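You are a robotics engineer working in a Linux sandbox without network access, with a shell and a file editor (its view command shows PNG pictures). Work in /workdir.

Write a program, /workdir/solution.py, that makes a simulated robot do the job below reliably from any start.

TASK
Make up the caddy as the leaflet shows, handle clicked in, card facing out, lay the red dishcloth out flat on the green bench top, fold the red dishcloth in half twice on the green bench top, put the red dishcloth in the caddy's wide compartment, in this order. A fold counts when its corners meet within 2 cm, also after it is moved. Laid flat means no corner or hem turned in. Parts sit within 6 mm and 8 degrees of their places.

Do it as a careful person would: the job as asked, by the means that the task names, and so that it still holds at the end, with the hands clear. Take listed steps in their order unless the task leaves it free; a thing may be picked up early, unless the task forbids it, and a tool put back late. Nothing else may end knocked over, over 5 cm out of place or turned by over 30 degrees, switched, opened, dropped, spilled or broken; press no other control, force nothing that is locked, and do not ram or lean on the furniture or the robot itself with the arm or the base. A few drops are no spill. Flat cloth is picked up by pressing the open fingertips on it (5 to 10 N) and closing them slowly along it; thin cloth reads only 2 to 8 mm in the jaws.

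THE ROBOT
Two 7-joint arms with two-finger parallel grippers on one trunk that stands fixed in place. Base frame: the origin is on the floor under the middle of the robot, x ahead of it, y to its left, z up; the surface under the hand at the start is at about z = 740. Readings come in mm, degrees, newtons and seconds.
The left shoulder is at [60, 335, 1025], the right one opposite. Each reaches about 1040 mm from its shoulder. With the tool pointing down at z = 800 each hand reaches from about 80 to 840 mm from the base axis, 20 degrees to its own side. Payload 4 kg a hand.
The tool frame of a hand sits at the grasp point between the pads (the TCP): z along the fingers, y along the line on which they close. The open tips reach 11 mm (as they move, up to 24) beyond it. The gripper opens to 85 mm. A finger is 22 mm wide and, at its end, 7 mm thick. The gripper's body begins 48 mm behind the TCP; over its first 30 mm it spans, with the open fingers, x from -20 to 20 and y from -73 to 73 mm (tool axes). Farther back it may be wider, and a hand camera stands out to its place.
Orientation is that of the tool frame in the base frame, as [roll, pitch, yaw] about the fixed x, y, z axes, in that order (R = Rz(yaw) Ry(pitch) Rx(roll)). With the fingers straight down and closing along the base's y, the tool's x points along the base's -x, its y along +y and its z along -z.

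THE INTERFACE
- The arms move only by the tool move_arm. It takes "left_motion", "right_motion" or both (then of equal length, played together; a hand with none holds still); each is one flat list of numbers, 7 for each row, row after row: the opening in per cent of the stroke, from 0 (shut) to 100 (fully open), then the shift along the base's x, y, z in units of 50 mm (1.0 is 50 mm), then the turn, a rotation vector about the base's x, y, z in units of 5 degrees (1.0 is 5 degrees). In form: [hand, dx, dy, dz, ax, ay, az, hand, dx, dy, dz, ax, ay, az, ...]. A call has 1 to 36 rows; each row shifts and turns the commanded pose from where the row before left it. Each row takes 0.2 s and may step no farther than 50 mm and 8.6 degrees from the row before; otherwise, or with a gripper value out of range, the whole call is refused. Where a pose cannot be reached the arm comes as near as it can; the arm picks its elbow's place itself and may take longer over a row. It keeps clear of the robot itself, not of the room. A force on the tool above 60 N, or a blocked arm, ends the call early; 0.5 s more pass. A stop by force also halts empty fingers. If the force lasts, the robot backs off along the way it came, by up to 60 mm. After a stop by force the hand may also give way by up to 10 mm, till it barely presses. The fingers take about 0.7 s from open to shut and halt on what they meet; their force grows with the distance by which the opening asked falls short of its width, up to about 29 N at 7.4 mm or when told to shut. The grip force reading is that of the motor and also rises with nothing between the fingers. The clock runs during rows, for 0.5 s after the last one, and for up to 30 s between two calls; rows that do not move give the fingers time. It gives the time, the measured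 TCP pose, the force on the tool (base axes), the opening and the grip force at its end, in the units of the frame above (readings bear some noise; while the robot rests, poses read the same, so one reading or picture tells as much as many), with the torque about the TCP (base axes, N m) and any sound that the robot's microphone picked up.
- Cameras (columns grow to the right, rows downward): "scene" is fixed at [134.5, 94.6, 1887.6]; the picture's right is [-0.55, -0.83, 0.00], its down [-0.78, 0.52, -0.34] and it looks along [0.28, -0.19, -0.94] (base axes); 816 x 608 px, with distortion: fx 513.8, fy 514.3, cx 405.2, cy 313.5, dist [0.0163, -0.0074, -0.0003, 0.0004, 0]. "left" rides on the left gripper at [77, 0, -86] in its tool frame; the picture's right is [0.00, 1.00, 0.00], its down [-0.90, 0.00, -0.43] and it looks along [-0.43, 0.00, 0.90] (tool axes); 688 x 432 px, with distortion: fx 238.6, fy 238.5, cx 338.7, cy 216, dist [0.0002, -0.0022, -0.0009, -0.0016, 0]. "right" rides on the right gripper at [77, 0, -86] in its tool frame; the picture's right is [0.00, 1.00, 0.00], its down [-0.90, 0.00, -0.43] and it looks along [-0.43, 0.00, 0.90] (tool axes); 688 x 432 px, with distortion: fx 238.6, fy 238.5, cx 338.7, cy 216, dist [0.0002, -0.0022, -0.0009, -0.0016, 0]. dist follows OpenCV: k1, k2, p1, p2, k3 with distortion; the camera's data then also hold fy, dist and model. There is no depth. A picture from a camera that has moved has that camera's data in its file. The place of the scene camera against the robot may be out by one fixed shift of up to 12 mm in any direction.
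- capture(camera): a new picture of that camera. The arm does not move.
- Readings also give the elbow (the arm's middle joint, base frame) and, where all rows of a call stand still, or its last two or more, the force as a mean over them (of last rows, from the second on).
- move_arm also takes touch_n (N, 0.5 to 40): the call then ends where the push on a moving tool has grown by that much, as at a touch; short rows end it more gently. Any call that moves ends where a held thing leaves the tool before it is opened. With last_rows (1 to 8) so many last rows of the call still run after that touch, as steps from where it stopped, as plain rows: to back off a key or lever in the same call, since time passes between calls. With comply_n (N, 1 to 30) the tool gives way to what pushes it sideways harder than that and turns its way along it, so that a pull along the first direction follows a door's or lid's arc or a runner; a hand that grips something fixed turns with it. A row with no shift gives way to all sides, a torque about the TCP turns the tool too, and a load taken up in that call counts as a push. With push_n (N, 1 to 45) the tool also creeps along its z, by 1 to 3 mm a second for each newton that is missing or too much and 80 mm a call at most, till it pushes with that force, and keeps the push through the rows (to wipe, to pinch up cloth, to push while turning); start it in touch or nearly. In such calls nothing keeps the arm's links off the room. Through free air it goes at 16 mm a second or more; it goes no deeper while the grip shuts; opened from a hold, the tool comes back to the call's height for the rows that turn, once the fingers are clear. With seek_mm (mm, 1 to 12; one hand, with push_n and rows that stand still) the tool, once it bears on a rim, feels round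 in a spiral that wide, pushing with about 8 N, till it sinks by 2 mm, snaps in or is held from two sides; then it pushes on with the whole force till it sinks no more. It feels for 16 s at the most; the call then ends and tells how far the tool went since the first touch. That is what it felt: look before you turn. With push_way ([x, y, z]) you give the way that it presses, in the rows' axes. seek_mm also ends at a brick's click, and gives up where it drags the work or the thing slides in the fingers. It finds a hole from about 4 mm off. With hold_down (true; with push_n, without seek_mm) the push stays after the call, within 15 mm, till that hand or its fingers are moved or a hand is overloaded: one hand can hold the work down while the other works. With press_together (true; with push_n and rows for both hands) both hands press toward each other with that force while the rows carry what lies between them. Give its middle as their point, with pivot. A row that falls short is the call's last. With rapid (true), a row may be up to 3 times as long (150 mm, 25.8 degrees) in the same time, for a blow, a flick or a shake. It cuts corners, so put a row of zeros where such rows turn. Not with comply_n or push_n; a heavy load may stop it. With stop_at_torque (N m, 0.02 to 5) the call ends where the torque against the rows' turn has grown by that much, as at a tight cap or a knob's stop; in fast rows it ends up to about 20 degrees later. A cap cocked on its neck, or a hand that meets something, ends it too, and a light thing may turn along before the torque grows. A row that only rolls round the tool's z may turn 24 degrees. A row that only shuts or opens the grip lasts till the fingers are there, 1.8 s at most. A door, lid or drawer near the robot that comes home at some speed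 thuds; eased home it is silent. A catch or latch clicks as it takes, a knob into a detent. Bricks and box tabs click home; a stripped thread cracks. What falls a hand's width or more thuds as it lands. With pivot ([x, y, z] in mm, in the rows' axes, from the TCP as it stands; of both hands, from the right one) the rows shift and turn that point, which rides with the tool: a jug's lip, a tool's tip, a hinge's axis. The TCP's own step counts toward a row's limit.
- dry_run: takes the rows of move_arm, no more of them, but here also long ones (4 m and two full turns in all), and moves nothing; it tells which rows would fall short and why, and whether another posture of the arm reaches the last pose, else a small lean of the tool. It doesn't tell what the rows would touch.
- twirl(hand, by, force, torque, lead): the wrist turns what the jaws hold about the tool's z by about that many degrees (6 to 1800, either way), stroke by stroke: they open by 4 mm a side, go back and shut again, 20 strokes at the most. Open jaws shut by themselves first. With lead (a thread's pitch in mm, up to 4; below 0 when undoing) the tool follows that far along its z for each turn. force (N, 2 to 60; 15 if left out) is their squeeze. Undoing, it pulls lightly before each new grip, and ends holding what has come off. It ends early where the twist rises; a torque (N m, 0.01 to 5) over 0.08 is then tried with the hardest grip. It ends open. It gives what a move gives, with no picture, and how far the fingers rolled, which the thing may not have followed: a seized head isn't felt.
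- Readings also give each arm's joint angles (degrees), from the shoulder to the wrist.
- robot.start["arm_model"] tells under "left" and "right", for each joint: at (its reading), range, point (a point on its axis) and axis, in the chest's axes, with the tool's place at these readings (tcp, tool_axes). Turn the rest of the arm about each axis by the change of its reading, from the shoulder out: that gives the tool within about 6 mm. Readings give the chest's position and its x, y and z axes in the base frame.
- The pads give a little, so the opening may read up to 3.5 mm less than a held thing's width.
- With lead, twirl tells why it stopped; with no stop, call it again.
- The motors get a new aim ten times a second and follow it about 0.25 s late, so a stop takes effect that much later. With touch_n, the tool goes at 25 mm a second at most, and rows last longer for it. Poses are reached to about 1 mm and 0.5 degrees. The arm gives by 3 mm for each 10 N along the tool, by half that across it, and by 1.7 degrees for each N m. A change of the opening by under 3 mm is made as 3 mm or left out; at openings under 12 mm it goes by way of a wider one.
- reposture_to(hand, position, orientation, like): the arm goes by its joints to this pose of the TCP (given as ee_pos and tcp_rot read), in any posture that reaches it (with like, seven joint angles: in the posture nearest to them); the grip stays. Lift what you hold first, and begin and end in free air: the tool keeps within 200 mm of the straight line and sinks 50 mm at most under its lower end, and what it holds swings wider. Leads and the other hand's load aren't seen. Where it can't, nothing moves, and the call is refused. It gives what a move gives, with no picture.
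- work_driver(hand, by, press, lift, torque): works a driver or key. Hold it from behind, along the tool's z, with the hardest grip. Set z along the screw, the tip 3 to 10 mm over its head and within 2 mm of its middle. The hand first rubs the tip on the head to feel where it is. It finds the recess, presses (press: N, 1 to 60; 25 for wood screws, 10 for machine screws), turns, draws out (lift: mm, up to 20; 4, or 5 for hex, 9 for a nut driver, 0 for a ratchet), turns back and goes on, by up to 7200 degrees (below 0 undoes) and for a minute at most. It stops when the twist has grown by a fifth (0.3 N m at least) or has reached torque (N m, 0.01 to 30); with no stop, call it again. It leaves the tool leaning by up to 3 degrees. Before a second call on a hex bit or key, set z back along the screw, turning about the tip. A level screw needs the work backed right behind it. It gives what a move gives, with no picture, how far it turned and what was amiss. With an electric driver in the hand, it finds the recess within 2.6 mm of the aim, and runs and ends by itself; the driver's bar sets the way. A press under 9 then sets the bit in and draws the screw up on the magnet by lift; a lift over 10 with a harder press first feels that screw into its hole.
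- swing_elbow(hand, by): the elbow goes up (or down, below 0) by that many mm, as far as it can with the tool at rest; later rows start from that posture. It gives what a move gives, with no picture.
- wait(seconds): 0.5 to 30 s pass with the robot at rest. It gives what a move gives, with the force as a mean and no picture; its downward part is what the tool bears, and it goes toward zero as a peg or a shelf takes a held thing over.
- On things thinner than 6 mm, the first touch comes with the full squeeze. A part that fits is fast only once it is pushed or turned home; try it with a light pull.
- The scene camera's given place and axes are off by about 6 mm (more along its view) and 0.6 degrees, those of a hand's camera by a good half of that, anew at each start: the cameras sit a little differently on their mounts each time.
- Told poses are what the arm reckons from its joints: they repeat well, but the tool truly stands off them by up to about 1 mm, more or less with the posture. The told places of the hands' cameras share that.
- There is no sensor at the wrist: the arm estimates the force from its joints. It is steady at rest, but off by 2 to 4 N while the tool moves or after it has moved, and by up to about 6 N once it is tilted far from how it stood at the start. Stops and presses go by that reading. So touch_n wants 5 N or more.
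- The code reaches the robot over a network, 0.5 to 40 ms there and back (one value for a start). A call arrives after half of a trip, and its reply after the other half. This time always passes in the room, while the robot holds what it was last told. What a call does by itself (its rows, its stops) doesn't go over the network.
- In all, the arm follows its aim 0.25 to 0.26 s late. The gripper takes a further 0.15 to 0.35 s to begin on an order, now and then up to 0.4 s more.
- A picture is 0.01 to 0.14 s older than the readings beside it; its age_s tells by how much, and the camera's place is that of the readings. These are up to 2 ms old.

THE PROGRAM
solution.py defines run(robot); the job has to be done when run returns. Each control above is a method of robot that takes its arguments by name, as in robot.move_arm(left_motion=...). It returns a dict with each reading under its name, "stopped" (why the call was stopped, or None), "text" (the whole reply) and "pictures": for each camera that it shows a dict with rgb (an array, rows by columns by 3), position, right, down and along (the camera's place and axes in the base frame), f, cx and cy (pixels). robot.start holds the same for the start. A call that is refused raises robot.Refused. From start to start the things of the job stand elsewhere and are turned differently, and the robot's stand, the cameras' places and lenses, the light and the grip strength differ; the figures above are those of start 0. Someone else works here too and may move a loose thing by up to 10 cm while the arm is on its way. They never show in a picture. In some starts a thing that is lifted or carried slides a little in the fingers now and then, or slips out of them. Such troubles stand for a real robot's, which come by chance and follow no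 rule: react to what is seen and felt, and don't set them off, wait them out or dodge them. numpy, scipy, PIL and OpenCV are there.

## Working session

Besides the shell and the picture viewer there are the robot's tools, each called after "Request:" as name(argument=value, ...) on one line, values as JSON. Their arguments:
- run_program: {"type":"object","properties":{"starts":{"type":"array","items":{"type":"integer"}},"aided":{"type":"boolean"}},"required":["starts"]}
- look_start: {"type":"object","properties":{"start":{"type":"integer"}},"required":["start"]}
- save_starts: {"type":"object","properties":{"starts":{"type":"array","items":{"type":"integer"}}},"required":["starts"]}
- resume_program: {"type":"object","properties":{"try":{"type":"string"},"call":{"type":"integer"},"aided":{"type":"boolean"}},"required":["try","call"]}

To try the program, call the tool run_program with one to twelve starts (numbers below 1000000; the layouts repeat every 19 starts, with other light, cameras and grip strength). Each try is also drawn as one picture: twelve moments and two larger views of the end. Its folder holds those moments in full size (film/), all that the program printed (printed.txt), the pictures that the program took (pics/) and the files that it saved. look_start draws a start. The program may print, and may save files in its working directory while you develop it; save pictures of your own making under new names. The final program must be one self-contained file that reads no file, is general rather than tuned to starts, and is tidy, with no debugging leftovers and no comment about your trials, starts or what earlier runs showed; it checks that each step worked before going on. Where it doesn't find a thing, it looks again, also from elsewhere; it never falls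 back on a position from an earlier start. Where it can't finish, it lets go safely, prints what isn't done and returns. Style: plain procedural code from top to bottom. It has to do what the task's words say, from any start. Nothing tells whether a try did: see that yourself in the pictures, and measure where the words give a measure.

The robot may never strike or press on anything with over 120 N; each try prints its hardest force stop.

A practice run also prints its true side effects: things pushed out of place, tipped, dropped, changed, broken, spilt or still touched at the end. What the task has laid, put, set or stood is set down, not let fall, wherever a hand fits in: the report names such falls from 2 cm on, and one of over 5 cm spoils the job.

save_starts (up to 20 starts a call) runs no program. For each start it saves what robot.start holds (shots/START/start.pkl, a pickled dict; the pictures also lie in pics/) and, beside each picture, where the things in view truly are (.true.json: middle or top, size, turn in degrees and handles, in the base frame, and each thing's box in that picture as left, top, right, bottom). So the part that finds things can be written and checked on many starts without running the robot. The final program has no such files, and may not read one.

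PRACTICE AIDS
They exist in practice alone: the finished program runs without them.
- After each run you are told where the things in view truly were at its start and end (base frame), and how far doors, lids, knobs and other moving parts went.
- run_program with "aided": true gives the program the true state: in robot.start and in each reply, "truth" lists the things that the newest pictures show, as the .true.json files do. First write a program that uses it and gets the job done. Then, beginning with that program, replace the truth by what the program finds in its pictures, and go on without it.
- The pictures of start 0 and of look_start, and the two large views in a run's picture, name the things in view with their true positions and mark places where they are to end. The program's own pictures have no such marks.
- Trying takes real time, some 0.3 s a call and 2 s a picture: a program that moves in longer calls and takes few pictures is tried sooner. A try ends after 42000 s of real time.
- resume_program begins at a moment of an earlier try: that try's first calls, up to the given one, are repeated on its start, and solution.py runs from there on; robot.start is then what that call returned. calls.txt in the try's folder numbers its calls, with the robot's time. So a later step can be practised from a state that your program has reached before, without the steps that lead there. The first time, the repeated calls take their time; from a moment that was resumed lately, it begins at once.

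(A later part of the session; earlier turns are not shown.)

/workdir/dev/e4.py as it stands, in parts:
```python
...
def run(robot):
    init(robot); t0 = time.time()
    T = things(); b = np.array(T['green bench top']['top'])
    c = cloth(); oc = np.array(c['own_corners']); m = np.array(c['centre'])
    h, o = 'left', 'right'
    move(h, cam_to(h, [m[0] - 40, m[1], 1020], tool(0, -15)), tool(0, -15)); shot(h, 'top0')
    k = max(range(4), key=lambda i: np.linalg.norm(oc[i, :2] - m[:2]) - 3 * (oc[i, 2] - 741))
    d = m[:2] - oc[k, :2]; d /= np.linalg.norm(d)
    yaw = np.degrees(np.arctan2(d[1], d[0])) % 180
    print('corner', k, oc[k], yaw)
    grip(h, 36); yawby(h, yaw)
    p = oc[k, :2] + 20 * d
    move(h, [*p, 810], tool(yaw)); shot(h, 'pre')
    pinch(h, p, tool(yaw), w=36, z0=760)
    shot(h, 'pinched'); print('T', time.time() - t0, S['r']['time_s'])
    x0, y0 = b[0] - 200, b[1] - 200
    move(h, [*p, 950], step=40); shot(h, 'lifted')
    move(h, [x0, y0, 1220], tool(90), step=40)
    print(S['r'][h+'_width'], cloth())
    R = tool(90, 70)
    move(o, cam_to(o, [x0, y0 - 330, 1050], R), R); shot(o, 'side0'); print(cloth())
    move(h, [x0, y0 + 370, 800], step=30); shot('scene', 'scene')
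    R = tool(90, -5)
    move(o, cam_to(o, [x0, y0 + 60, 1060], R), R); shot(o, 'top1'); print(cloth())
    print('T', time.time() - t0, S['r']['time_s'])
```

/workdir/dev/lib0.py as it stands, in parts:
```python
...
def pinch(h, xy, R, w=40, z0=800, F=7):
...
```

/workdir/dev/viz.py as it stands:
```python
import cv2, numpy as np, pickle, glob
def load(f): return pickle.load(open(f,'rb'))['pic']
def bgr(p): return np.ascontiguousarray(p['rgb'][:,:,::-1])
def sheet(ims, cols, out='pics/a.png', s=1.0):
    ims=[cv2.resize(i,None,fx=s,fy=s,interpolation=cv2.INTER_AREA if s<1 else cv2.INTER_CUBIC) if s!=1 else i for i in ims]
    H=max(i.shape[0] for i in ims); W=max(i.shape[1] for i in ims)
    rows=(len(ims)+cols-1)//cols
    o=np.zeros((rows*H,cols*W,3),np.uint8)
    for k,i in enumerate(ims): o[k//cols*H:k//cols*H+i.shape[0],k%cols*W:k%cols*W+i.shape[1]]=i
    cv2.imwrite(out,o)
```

View /workdir/pics/a.png

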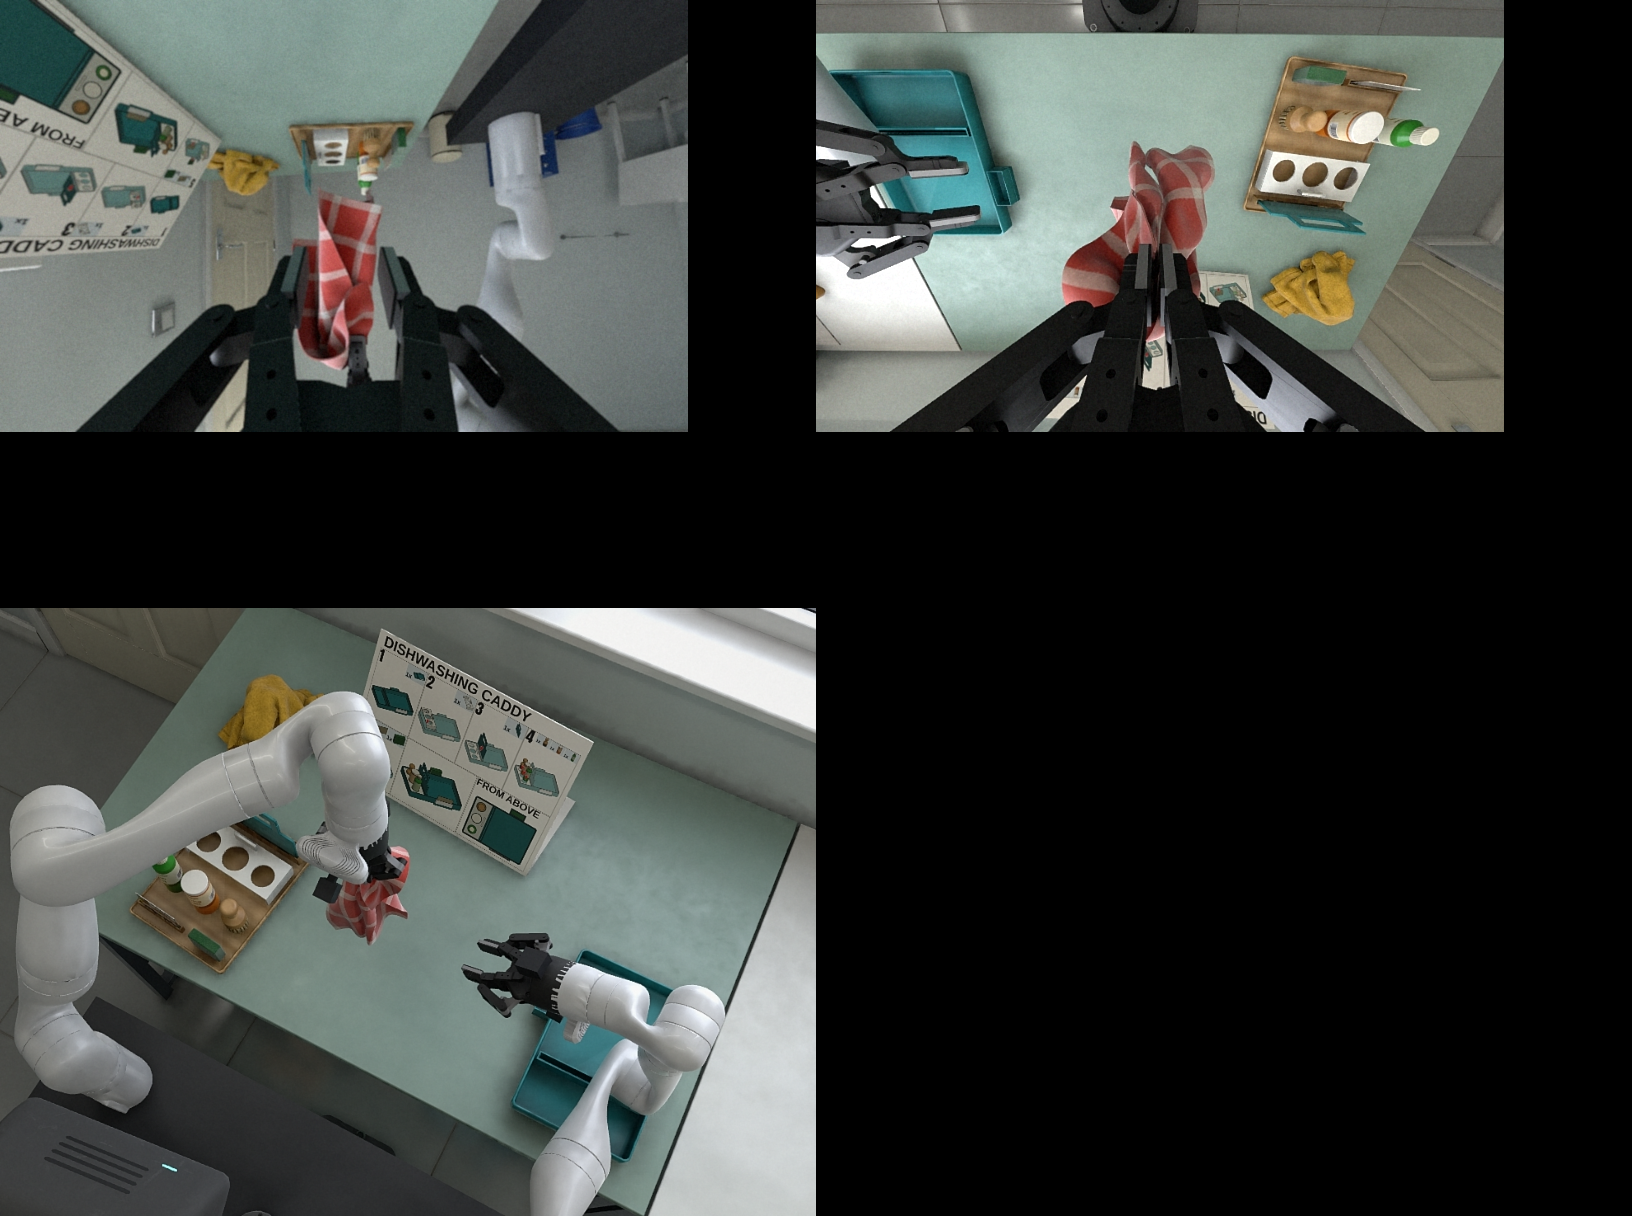

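```bash
cd /workdir; sed -i 's/    grip(h, 36); yawby(h, yaw)/    S["open"][h] = 36 \/ .85/' dev/e4.py; cat dev/lib0.py dev/e4.py > solution.py; rm pics/a.png
```

```text
(no output)
```

Request:
run_program(starts=[1,6,11], aided=true)

```text
start 1: the program ran to its end; ended at 28 s after 19 calls; force stops 0; side effects: dishcloth is still touched; picture: runs/006_start1/film.png
truly, at the start (base frame, mm): teal caddy middle [415.0, -329.0, 760.0], turned -100.0 degrees; white caddy insert middle [430.0, 270.0, 771.0], turned 0.0 degrees; dish gel bottle middle [329.0, 342.0, 810.0], turned -90.0 degrees; scouring powder tub middle [330.0, 270.0, 796.0], turned -90.0 degrees; pot brush middle [330.0, 198.0, 790.0], turned -90.0 degrees; combo price card middle [262.0, 320.0, 773.0], turned -90.0 degrees; green scouring pad middle [262.0, 208.0, 771.0], turned -90.0 degrees; teal caddy handle middle [495.0, 271.0, 811.0], turned 0.0 degrees; red dishcloth middle [467.0, 36.0, 757.0], its own corners [[432.0, 108.0, 742.0], [371.0, -2.0, 750.0], [437.0, -30.0, 765.0], [591.0, 84.0, 741.0]], 32% lying open; green bench top top [620.0, -35.0, 740.0], turned 90.0 degrees; caddy's wide compartment top [395.0, -377.0, 744.0], turned -100.0 degrees; caddy leaflet middle [739.0, -46.0, 873.0], turned -105.0 degrees; caddy parts tray middle [380.0, 270.0, 755.0], turned -90.0 degrees
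truly, at the end (base frame, mm): teal caddy middle [415.0, -329.0, 760.0], turned -100.0 degrees; white caddy insert middle [430.0, 270.0, 771.0], turned 0.0 degrees; dish gel bottle middle [329.0, 342.0, 810.0], turned -90.0 degrees; scouring powder tub middle [330.0, 270.0, 796.0], turned -90.0 degrees; pot brush middle [330.0, 198.0, 790.0], turned -90.0 degrees; combo price card middle [262.0, 320.0, 773.0], turned -90.0 degrees; green scouring pad middle [262.0, 208.0, 771.0], turned -90.0 degrees; teal caddy handle middle [495.0, 271.0, 811.0], turned 0.0 degrees; red dishcloth middle [416.0, 21.0, 756.0], its own corners [[454.0, 25.0, 743.0], [421.0, -139.0, 749.0], [476.0, 18.0, 741.0], [451.0, 140.0, 755.0]], 36% lying open; green bench top top [620.0, -35.0, 740.0], turned 90.0 degrees; caddy's wide compartment top [395.0, -377.0, 744.0], turned -100.0 degrees; caddy parts tray middle [380.0, 270.0, 755.0], turned -90.0 degrees; caddy leaflet middle [739.0, -46.0, 873.0], turned -105.0 degrees; yellow t-shirt middle [748.0, 360.0, 772.0], its own corners (two of the hem, then the upper outer ends) [[669.0, 355.0, 741.0], [741.0, 363.0, 741.0], [797.0, 261.0, 741.0], [693.0, 437.0, 741.0]], the middle of its top edge [832.0, 337.0, 745.0], 20% lying open
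corner 3 [591.  84. 741.] 21.161259816828277
STOP stopped in row 7 (left hand): the force on the tool changed by as much as was asked; the commanded pose now lies on the row's line, as far along as the tool got
touch [572.4  76.4 765.6] [ 1.3 -0.8  1.1]
pinched [572.9  76.4 766.4] [-0.1 -0.1  6.2] 2.4 26.7 12.3
T 58.6566641330719 12.3
  miss left [-0.6  0.4 -4.2] None
  miss left [ 54.2 114.2 -98.6] None
1.9 {'name': 'red dishcloth', 'centre': [462.0, -130.0, 949.0], 'corners': [[421.0, -205.0, 825.0], [502.0, -212.0, 878.0], [491.0, -65.0, 894.0], [439.0, -35.0, 880.0]], 'top_z': 1109.0, 'own_corners': [[484.0, -62.0, 865.0], [420.0, -155.0, 771.0], [477.0, -109.0, 874.0], [484.0, -92.0, 1063.0]], 'lies_open': 0.14}
{'name': 'red dishcloth', 'centre': [461.0, -131.0, 949.0], 'corners': [[411.0, -202.0, 826.0], [493.0, -215.0, 877.0], [498.0, -69.0, 894.0], [448.0, -38.0, 879.0]], 'top_z': 1109.0, 'own_corners': [[491.0, -69.0, 865.0], [413.0, -152.0, 773.0], [480.0, -109.0, 874.0], [486.0, -93.0, 1063.0]], 'lies_open': 0.14}
{'name': 'red dishcloth', 'centre': [416.0, 21.0, 756.0], 'corners': [[354.0, -124.0, 751.0], [421.0, -139.0, 749.0], [514.0, 4.0, 751.0], [428.0, 161.0, 774.0]], 'top_z': 788.0, 'own_corners': [[454.0, 25.0, 743.0], [421.0, -139.0, 749.0], [476.0, 18.0, 741.0], [451.0, 140.0, 755.0]], 'lies_open': 0.36}
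T 183.12501287460327 27.7

start 6: the program ran to its end; ended at 27 s after 19 calls; force stops 0; side effects: dishcloth is still touched; picture: runs/006_start6/film.png
truly, at the start (base frame, mm): teal caddy middle [437.0, -378.0, 760.0], turned -128.0 degrees; white caddy insert middle [452.0, 388.0, 771.0], turned -4.0 degrees; dish gel bottle middle [357.0, 467.0, 810.0], turned -94.0 degrees; scouring powder tub middle [352.0, 395.0, 796.0], turned -94.0 degrees; pot brush middle [347.0, 323.0, 790.0], turned -94.0 degrees; combo price card middle [289.0, 450.0, 773.0], turned -94.0 degrees; green scouring pad middle [280.0, 338.0, 771.0], turned -94.0 degrees; teal caddy handle middle [517.0, 383.0, 811.0], turned -4.0 degrees; red dishcloth middle [434.0, 63.0, 759.0], its own corners [[385.0, 143.0, 741.0], [371.0, 28.0, 756.0], [403.0, -5.0, 752.0], [533.0, 85.0, 741.0]], 27% lying open; green bench top top [620.0, 65.0, 740.0], turned 90.0 degrees; caddy's wide compartment top [397.0, -410.0, 744.0], turned -128.0 degrees; caddy leaflet middle [694.0, 124.0, 873.0], turned -89.0 degrees; caddy parts tray middle [402.0, 391.0, 755.0], turned -94.0 degrees
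truly, at the end (base frame, mm): teal caddy middle [437.0, -378.0, 760.0], turned -128.0 degrees; white caddy insert middle [452.0, 388.0, 771.0], turned -4.0 degrees; dish gel bottle middle [357.0, 467.0, 810.0], turned -94.0 degrees; scouring powder tub middle [352.0, 395.0, 796.0], turned -94.0 degrees; pot brush middle [347.0, 323.0, 790.0], turned -94.0 degrees; combo price card middle [289.0, 450.0, 773.0], turned -94.0 degrees; green scouring pad middle [280.0, 338.0, 771.0], turned -94.0 degrees; teal caddy handle middle [517.0, 383.0, 811.0], turned -4.0 degrees; red dishcloth middle [412.0, 123.0, 762.0], its own corners [[439.0, 131.0, 741.0], [401.0, -38.0, 745.0], [406.0, 159.0, 741.0], [405.0, 191.0, 743.0]], 31% lying open; green bench top top [620.0, 65.0, 740.0], turned 90.0 degrees; caddy parts tray middle [402.0, 391.0, 755.0], turned -94.0 degrees; caddy leaflet middle [694.0, 124.0, 873.0], turned -89.0 degrees; yellow t-shirt middle [748.0, 460.0, 772.0], its own corners (two of the hem, then the upper outer ends) [[669.0, 455.0, 741.0], [741.0, 463.0, 741.0], [797.0, 361.0, 741.0], [693.0, 537.0, 741.0]], the middle of its top edge [832.0, 437.0, 745.0], 20% lying open
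corner 3 [533.  85. 741.] 12.528807709151522
STOP stopped in row 7 (left hand): the force on the tool changed by as much as was asked; the commanded pose now lies on the row's line, as far along as the tool got
touch [514.   80.5 765.2] [0.4 0.1 2.2]
STOP stopped in row 11 (left hand): the held thing left the tool; the commanded pose is now the measured one
pinched [514.2  80.2 766.6] [-0.5  0.1  1.9] 4.0 1.8 11.3
T 52.22085928916931 11.3
  miss left [ 17.2  41.5 -50.6] None
2.0 {'name': 'red dishcloth', 'centre': [431.0, -112.0, 1024.0], 'corners': [[353.0, -114.0, 918.0], [435.0, -175.0, 909.0], [520.0, -94.0, 1011.0], [400.0, -39.0, 933.0]], 'top_z': 1156.0, 'own_corners': [[449.0, -71.0, 909.0], [399.0, -162.0, 864.0], [468.0, -97.0, 968.0], [438.0, -71.0, 1052.0]], 'lies_open': 0.15}
  miss right [ 9.7 17.7 -7.1] None
{'name': 'red dishcloth', 'centre': [433.0, -113.0, 1023.0], 'corners': [[357.0, -110.0, 916.0], [435.0, -179.0, 909.0], [521.0, -100.0, 1011.0], [405.0, -39.0, 932.0]], 'top_z': 1156.0, 'own_corners': [[452.0, -73.0, 909.0], [401.0, -162.0, 864.0], [470.0, -100.0, 968.0], [440.0, -72.0, 1052.0]], 'lies_open': 0.15}
{'name': 'red dishcloth', 'centre': [412.0, 123.0, 762.0], 'corners': [[380.0, 226.0, 741.0], [401.0, -38.0, 745.0], [478.0, 28.0, 742.0], [431.0, 248.0, 747.0]], 'top_z': 815.0, 'own_corners': [[439.0, 131.0, 741.0], [401.0, -38.0, 745.0], [406.0, 159.0, 741.0], [405.0, 191.0, 743.0]], 'lies_open': 0.31}
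T 170.20573377609253 27.0

start 11: the program ran to its end; ended at 26 s after 19 calls; force stops 0; side effects: dishcloth is still touched; picture: runs/006_start11/film.png
truly, at the start (base frame, mm): teal caddy middle [415.0, -249.0, 760.0], turned 99.0 degrees; white caddy insert middle [442.0, 445.0, 771.0], turned -4.0 degrees; dish gel bottle middle [348.0, 524.0, 810.0], turned -94.0 degrees; scouring powder tub middle [342.0, 452.0, 796.0], turned -94.0 degrees; pot brush middle [337.0, 380.0, 790.0], turned -94.0 degrees; combo price card middle [279.0, 507.0, 773.0], turned -94.0 degrees; green scouring pad middle [270.0, 395.0, 771.0], turned -94.0 degrees; teal caddy handle middle [507.0, 441.0, 811.0], turned -4.0 degrees; red dishcloth middle [465.0, 91.0, 758.0], its own corners [[431.0, 136.0, 741.0], [393.0, 15.0, 742.0], [457.0, 11.0, 785.0], [554.0, 151.0, 741.0]], 30% lying open; green bench top top [620.0, 115.0, 740.0], turned 90.0 degrees; caddy's wide compartment top [419.0, -198.0, 744.0], turned 99.0 degrees; caddy leaflet middle [706.0, 162.0, 873.0], turned -95.0 degrees; caddy parts tray middle [392.0, 449.0, 755.0], turned -94.0 degrees
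truly, at the end (base frame, mm): teal caddy middle [415.0, -249.0, 760.0], turned 99.0 degrees; white caddy insert middle [442.0, 445.0, 771.0], turned -4.0 degrees; dish gel bottle middle [348.0, 524.0, 810.0], turned -94.0 degrees; scouring powder tub middle [342.0, 452.0, 796.0], turned -94.0 degrees; pot brush middle [337.0, 380.0, 790.0], turned -94.0 degrees; combo price card middle [279.0, 507.0, 773.0], turned -94.0 degrees; green scouring pad middle [270.0, 395.0, 771.0], turned -94.0 degrees; teal caddy handle middle [507.0, 441.0, 811.0], turned -4.0 degrees; red dishcloth middle [414.0, 174.0, 757.0], its own corners [[408.0, 105.0, 744.0], [458.0, 27.0, 746.0], [431.0, 175.0, 741.0], [422.0, 249.0, 741.0]], 34% lying open; green bench top top [620.0, 115.0, 740.0], turned 90.0 degrees; caddy parts tray middle [392.0, 449.0, 755.0], turned -94.0 degrees; caddy leaflet middle [706.0, 162.0, 873.0], turned -95.0 degrees; yellow t-shirt middle [748.0, 510.0, 772.0], its own corners (two of the hem, then the upper outer ends) [[669.0, 505.0, 741.0], [741.0, 513.0, 741.0], [797.0, 411.0, 741.0], [693.0, 587.0, 741.0]], the middle of its top edge [832.0, 487.0, 745.0], 20% lying open
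corner 3 [554. 151. 741.] 33.98616710964859
STOP stopped in row 6 (left hand): the force on the tool changed by as much as was asked; the commanded pose now lies on the row's line, as far along as the tool got
touch [537.4 139.6 765.5] [-0.5 -0.2  1.7]
pinched [538.2 138.2 769.4] [ 0.2 -1.3  7.3] 1.4 20.1 12.2
T 57.64128375053406 12.2
  miss left [-1.6  1.7 -3.8] None
  miss left [ 29.7  58.4 -65.7] None
1.4 {'name': 'red dishcloth', 'centre': [451.0, -54.0, 1019.0], 'corners': [[391.0, -88.0, 930.0], [454.0, -132.0, 919.0], [529.0, 1.0, 1027.0], [422.0, -8.0, 1023.0]], 'top_z': 1144.0, 'own_corners': [[407.0, -51.0, 888.0], [476.0, -82.0, 874.0], [466.0, -16.0, 978.0], [435.0, -8.0, 1017.0]], 'lies_open': 0.13}
  miss right [ 0.8 19.8 -2.4] None
{'name': 'red dishcloth', 'centre': [450.0, -54.0, 1019.0], 'corners': [[388.0, -74.0, 915.0], [447.0, -132.0, 918.0], [526.0, 1.0, 1029.0], [425.0, -4.0, 1025.0]], 'top_z': 1145.0, 'own_corners': [[413.0, -33.0, 889.0], [479.0, -88.0, 874.0], [465.0, -21.0, 979.0], [437.0, -5.0, 1020.0]], 'lies_open': 0.13}
{'name': 'red dishcloth', 'centre': [414.0, 174.0, 757.0], 'corners': [[341.0, 76.0, 742.0], [458.0, 27.0, 746.0], [485.0, 226.0, 744.0], [409.0, 288.0, 745.0]], 'top_z': 799.0, 'own_corners': [[408.0, 105.0, 744.0], [458.0, 27.0, 746.0], [431.0, 175.0, 741.0], [422.0, 249.0, 741.0]], 'lies_open': 0.34}
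T 163.2956473827362 26.4
```

```bash
cd /workdir; python3 -c "
from dev.viz import *
sheet([bgr(load(f'{r}/{k}.pkl')) for k in ['top0','lifted','side0','top1'] for r in sorted(glob.glob('runs/006*'))],3,s=0.8)
"
```

```text
(no output)
```

View /workdir/pics/a.png

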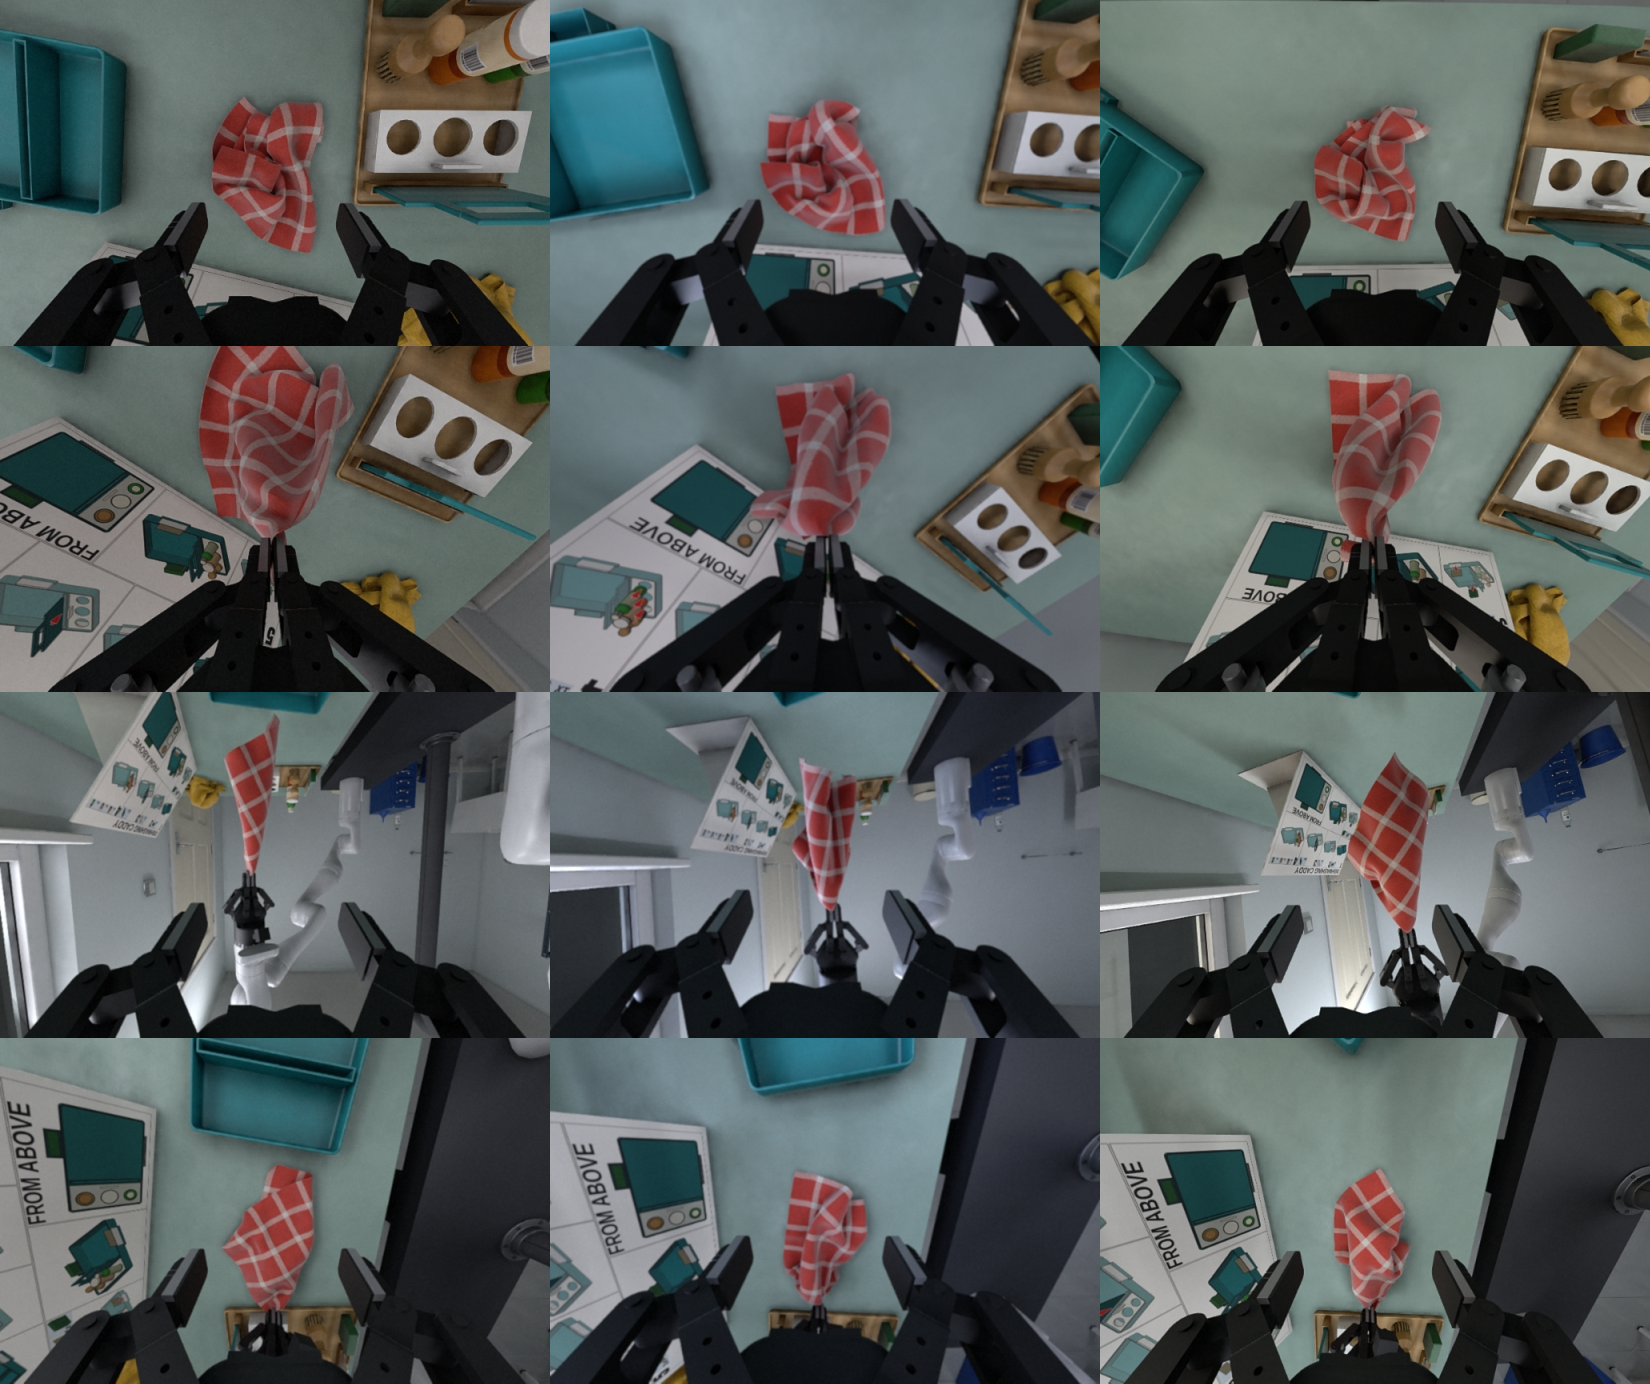

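```bash
cd /workdir
cat >> dev/viz.py <<'EOF'
def project(p, P):
    d = np.asarray(P, float) - p['position']
    z = d @ p['along']; x = d @ p['right'] / z; y = d @ p['down'] / z
    k1, k2, p1, p2, k3 = p['dist']; r2 = x*x + y*y; g = 1 + k1*r2 + k2*r2*r2
    return np.stack([p['cx'] + p['f']*(x*g + 2*p1*x*y + p2*(r2 + 2*x*x)), p['cy'] + p['fy']*(y*g + p1*(r2 + 2*y*y) + 2*p2*x*y)], -1)
def ortho(p, c, half, z=741, res=1.0, yaw=0):
    """x up, y left"""
    t = np.arange(half, -half, -res); X, Y = np.meshgrid(t, t, indexing='ij')
    a = np.radians(yaw); X, Y = X*np.cos(a) - Y*np.sin(a), X*np.sin(a) + Y*np.cos(a)
    uv = project(p, np.stack([X + c[0], Y + c[1], np.full_like(X, z)], -1)).astype(np.float32)
    return cv2.remap(bgr(p), uv[..., 0], uv[..., 1], cv2.INTER_CUBIC)
EOF
python3 -c "
from dev.viz import *
ims=[]
for r in sorted(glob.glob('runs/006*')):
    d=pickle.load(open(r+'/top0.pkl','rb')); c=[t for t in d['truth'] if t['name']=='red dishcloth'][0]
    o=ortho(d['pic'],c['centre'],135,res=0.5)
    for k,q in enumerate(c['own_corners']):
        u=(int((135-(q[1]-c['centre'][1]))*2),int((135-(q[0]-c['centre'][0]))*2)); cv2.circle(o,u,5,(255,0,0),1); cv2.putText(o,str(k)+':%d'%q[2],u,0,.5,(255,0,0))
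    ims.append(o)
for k in ['pre','pinched']:
  for r in sorted(glob.glob('runs/006*')):
    ims.append(cv2.resize(bgr(load(r+'/'+k+'.pkl'))[60:330,205:475],None,fx=2,fy=2,interpolation=cv2.INTER_CUBIC))
sheet(ims,3)
"
```

```text
(no output)
```

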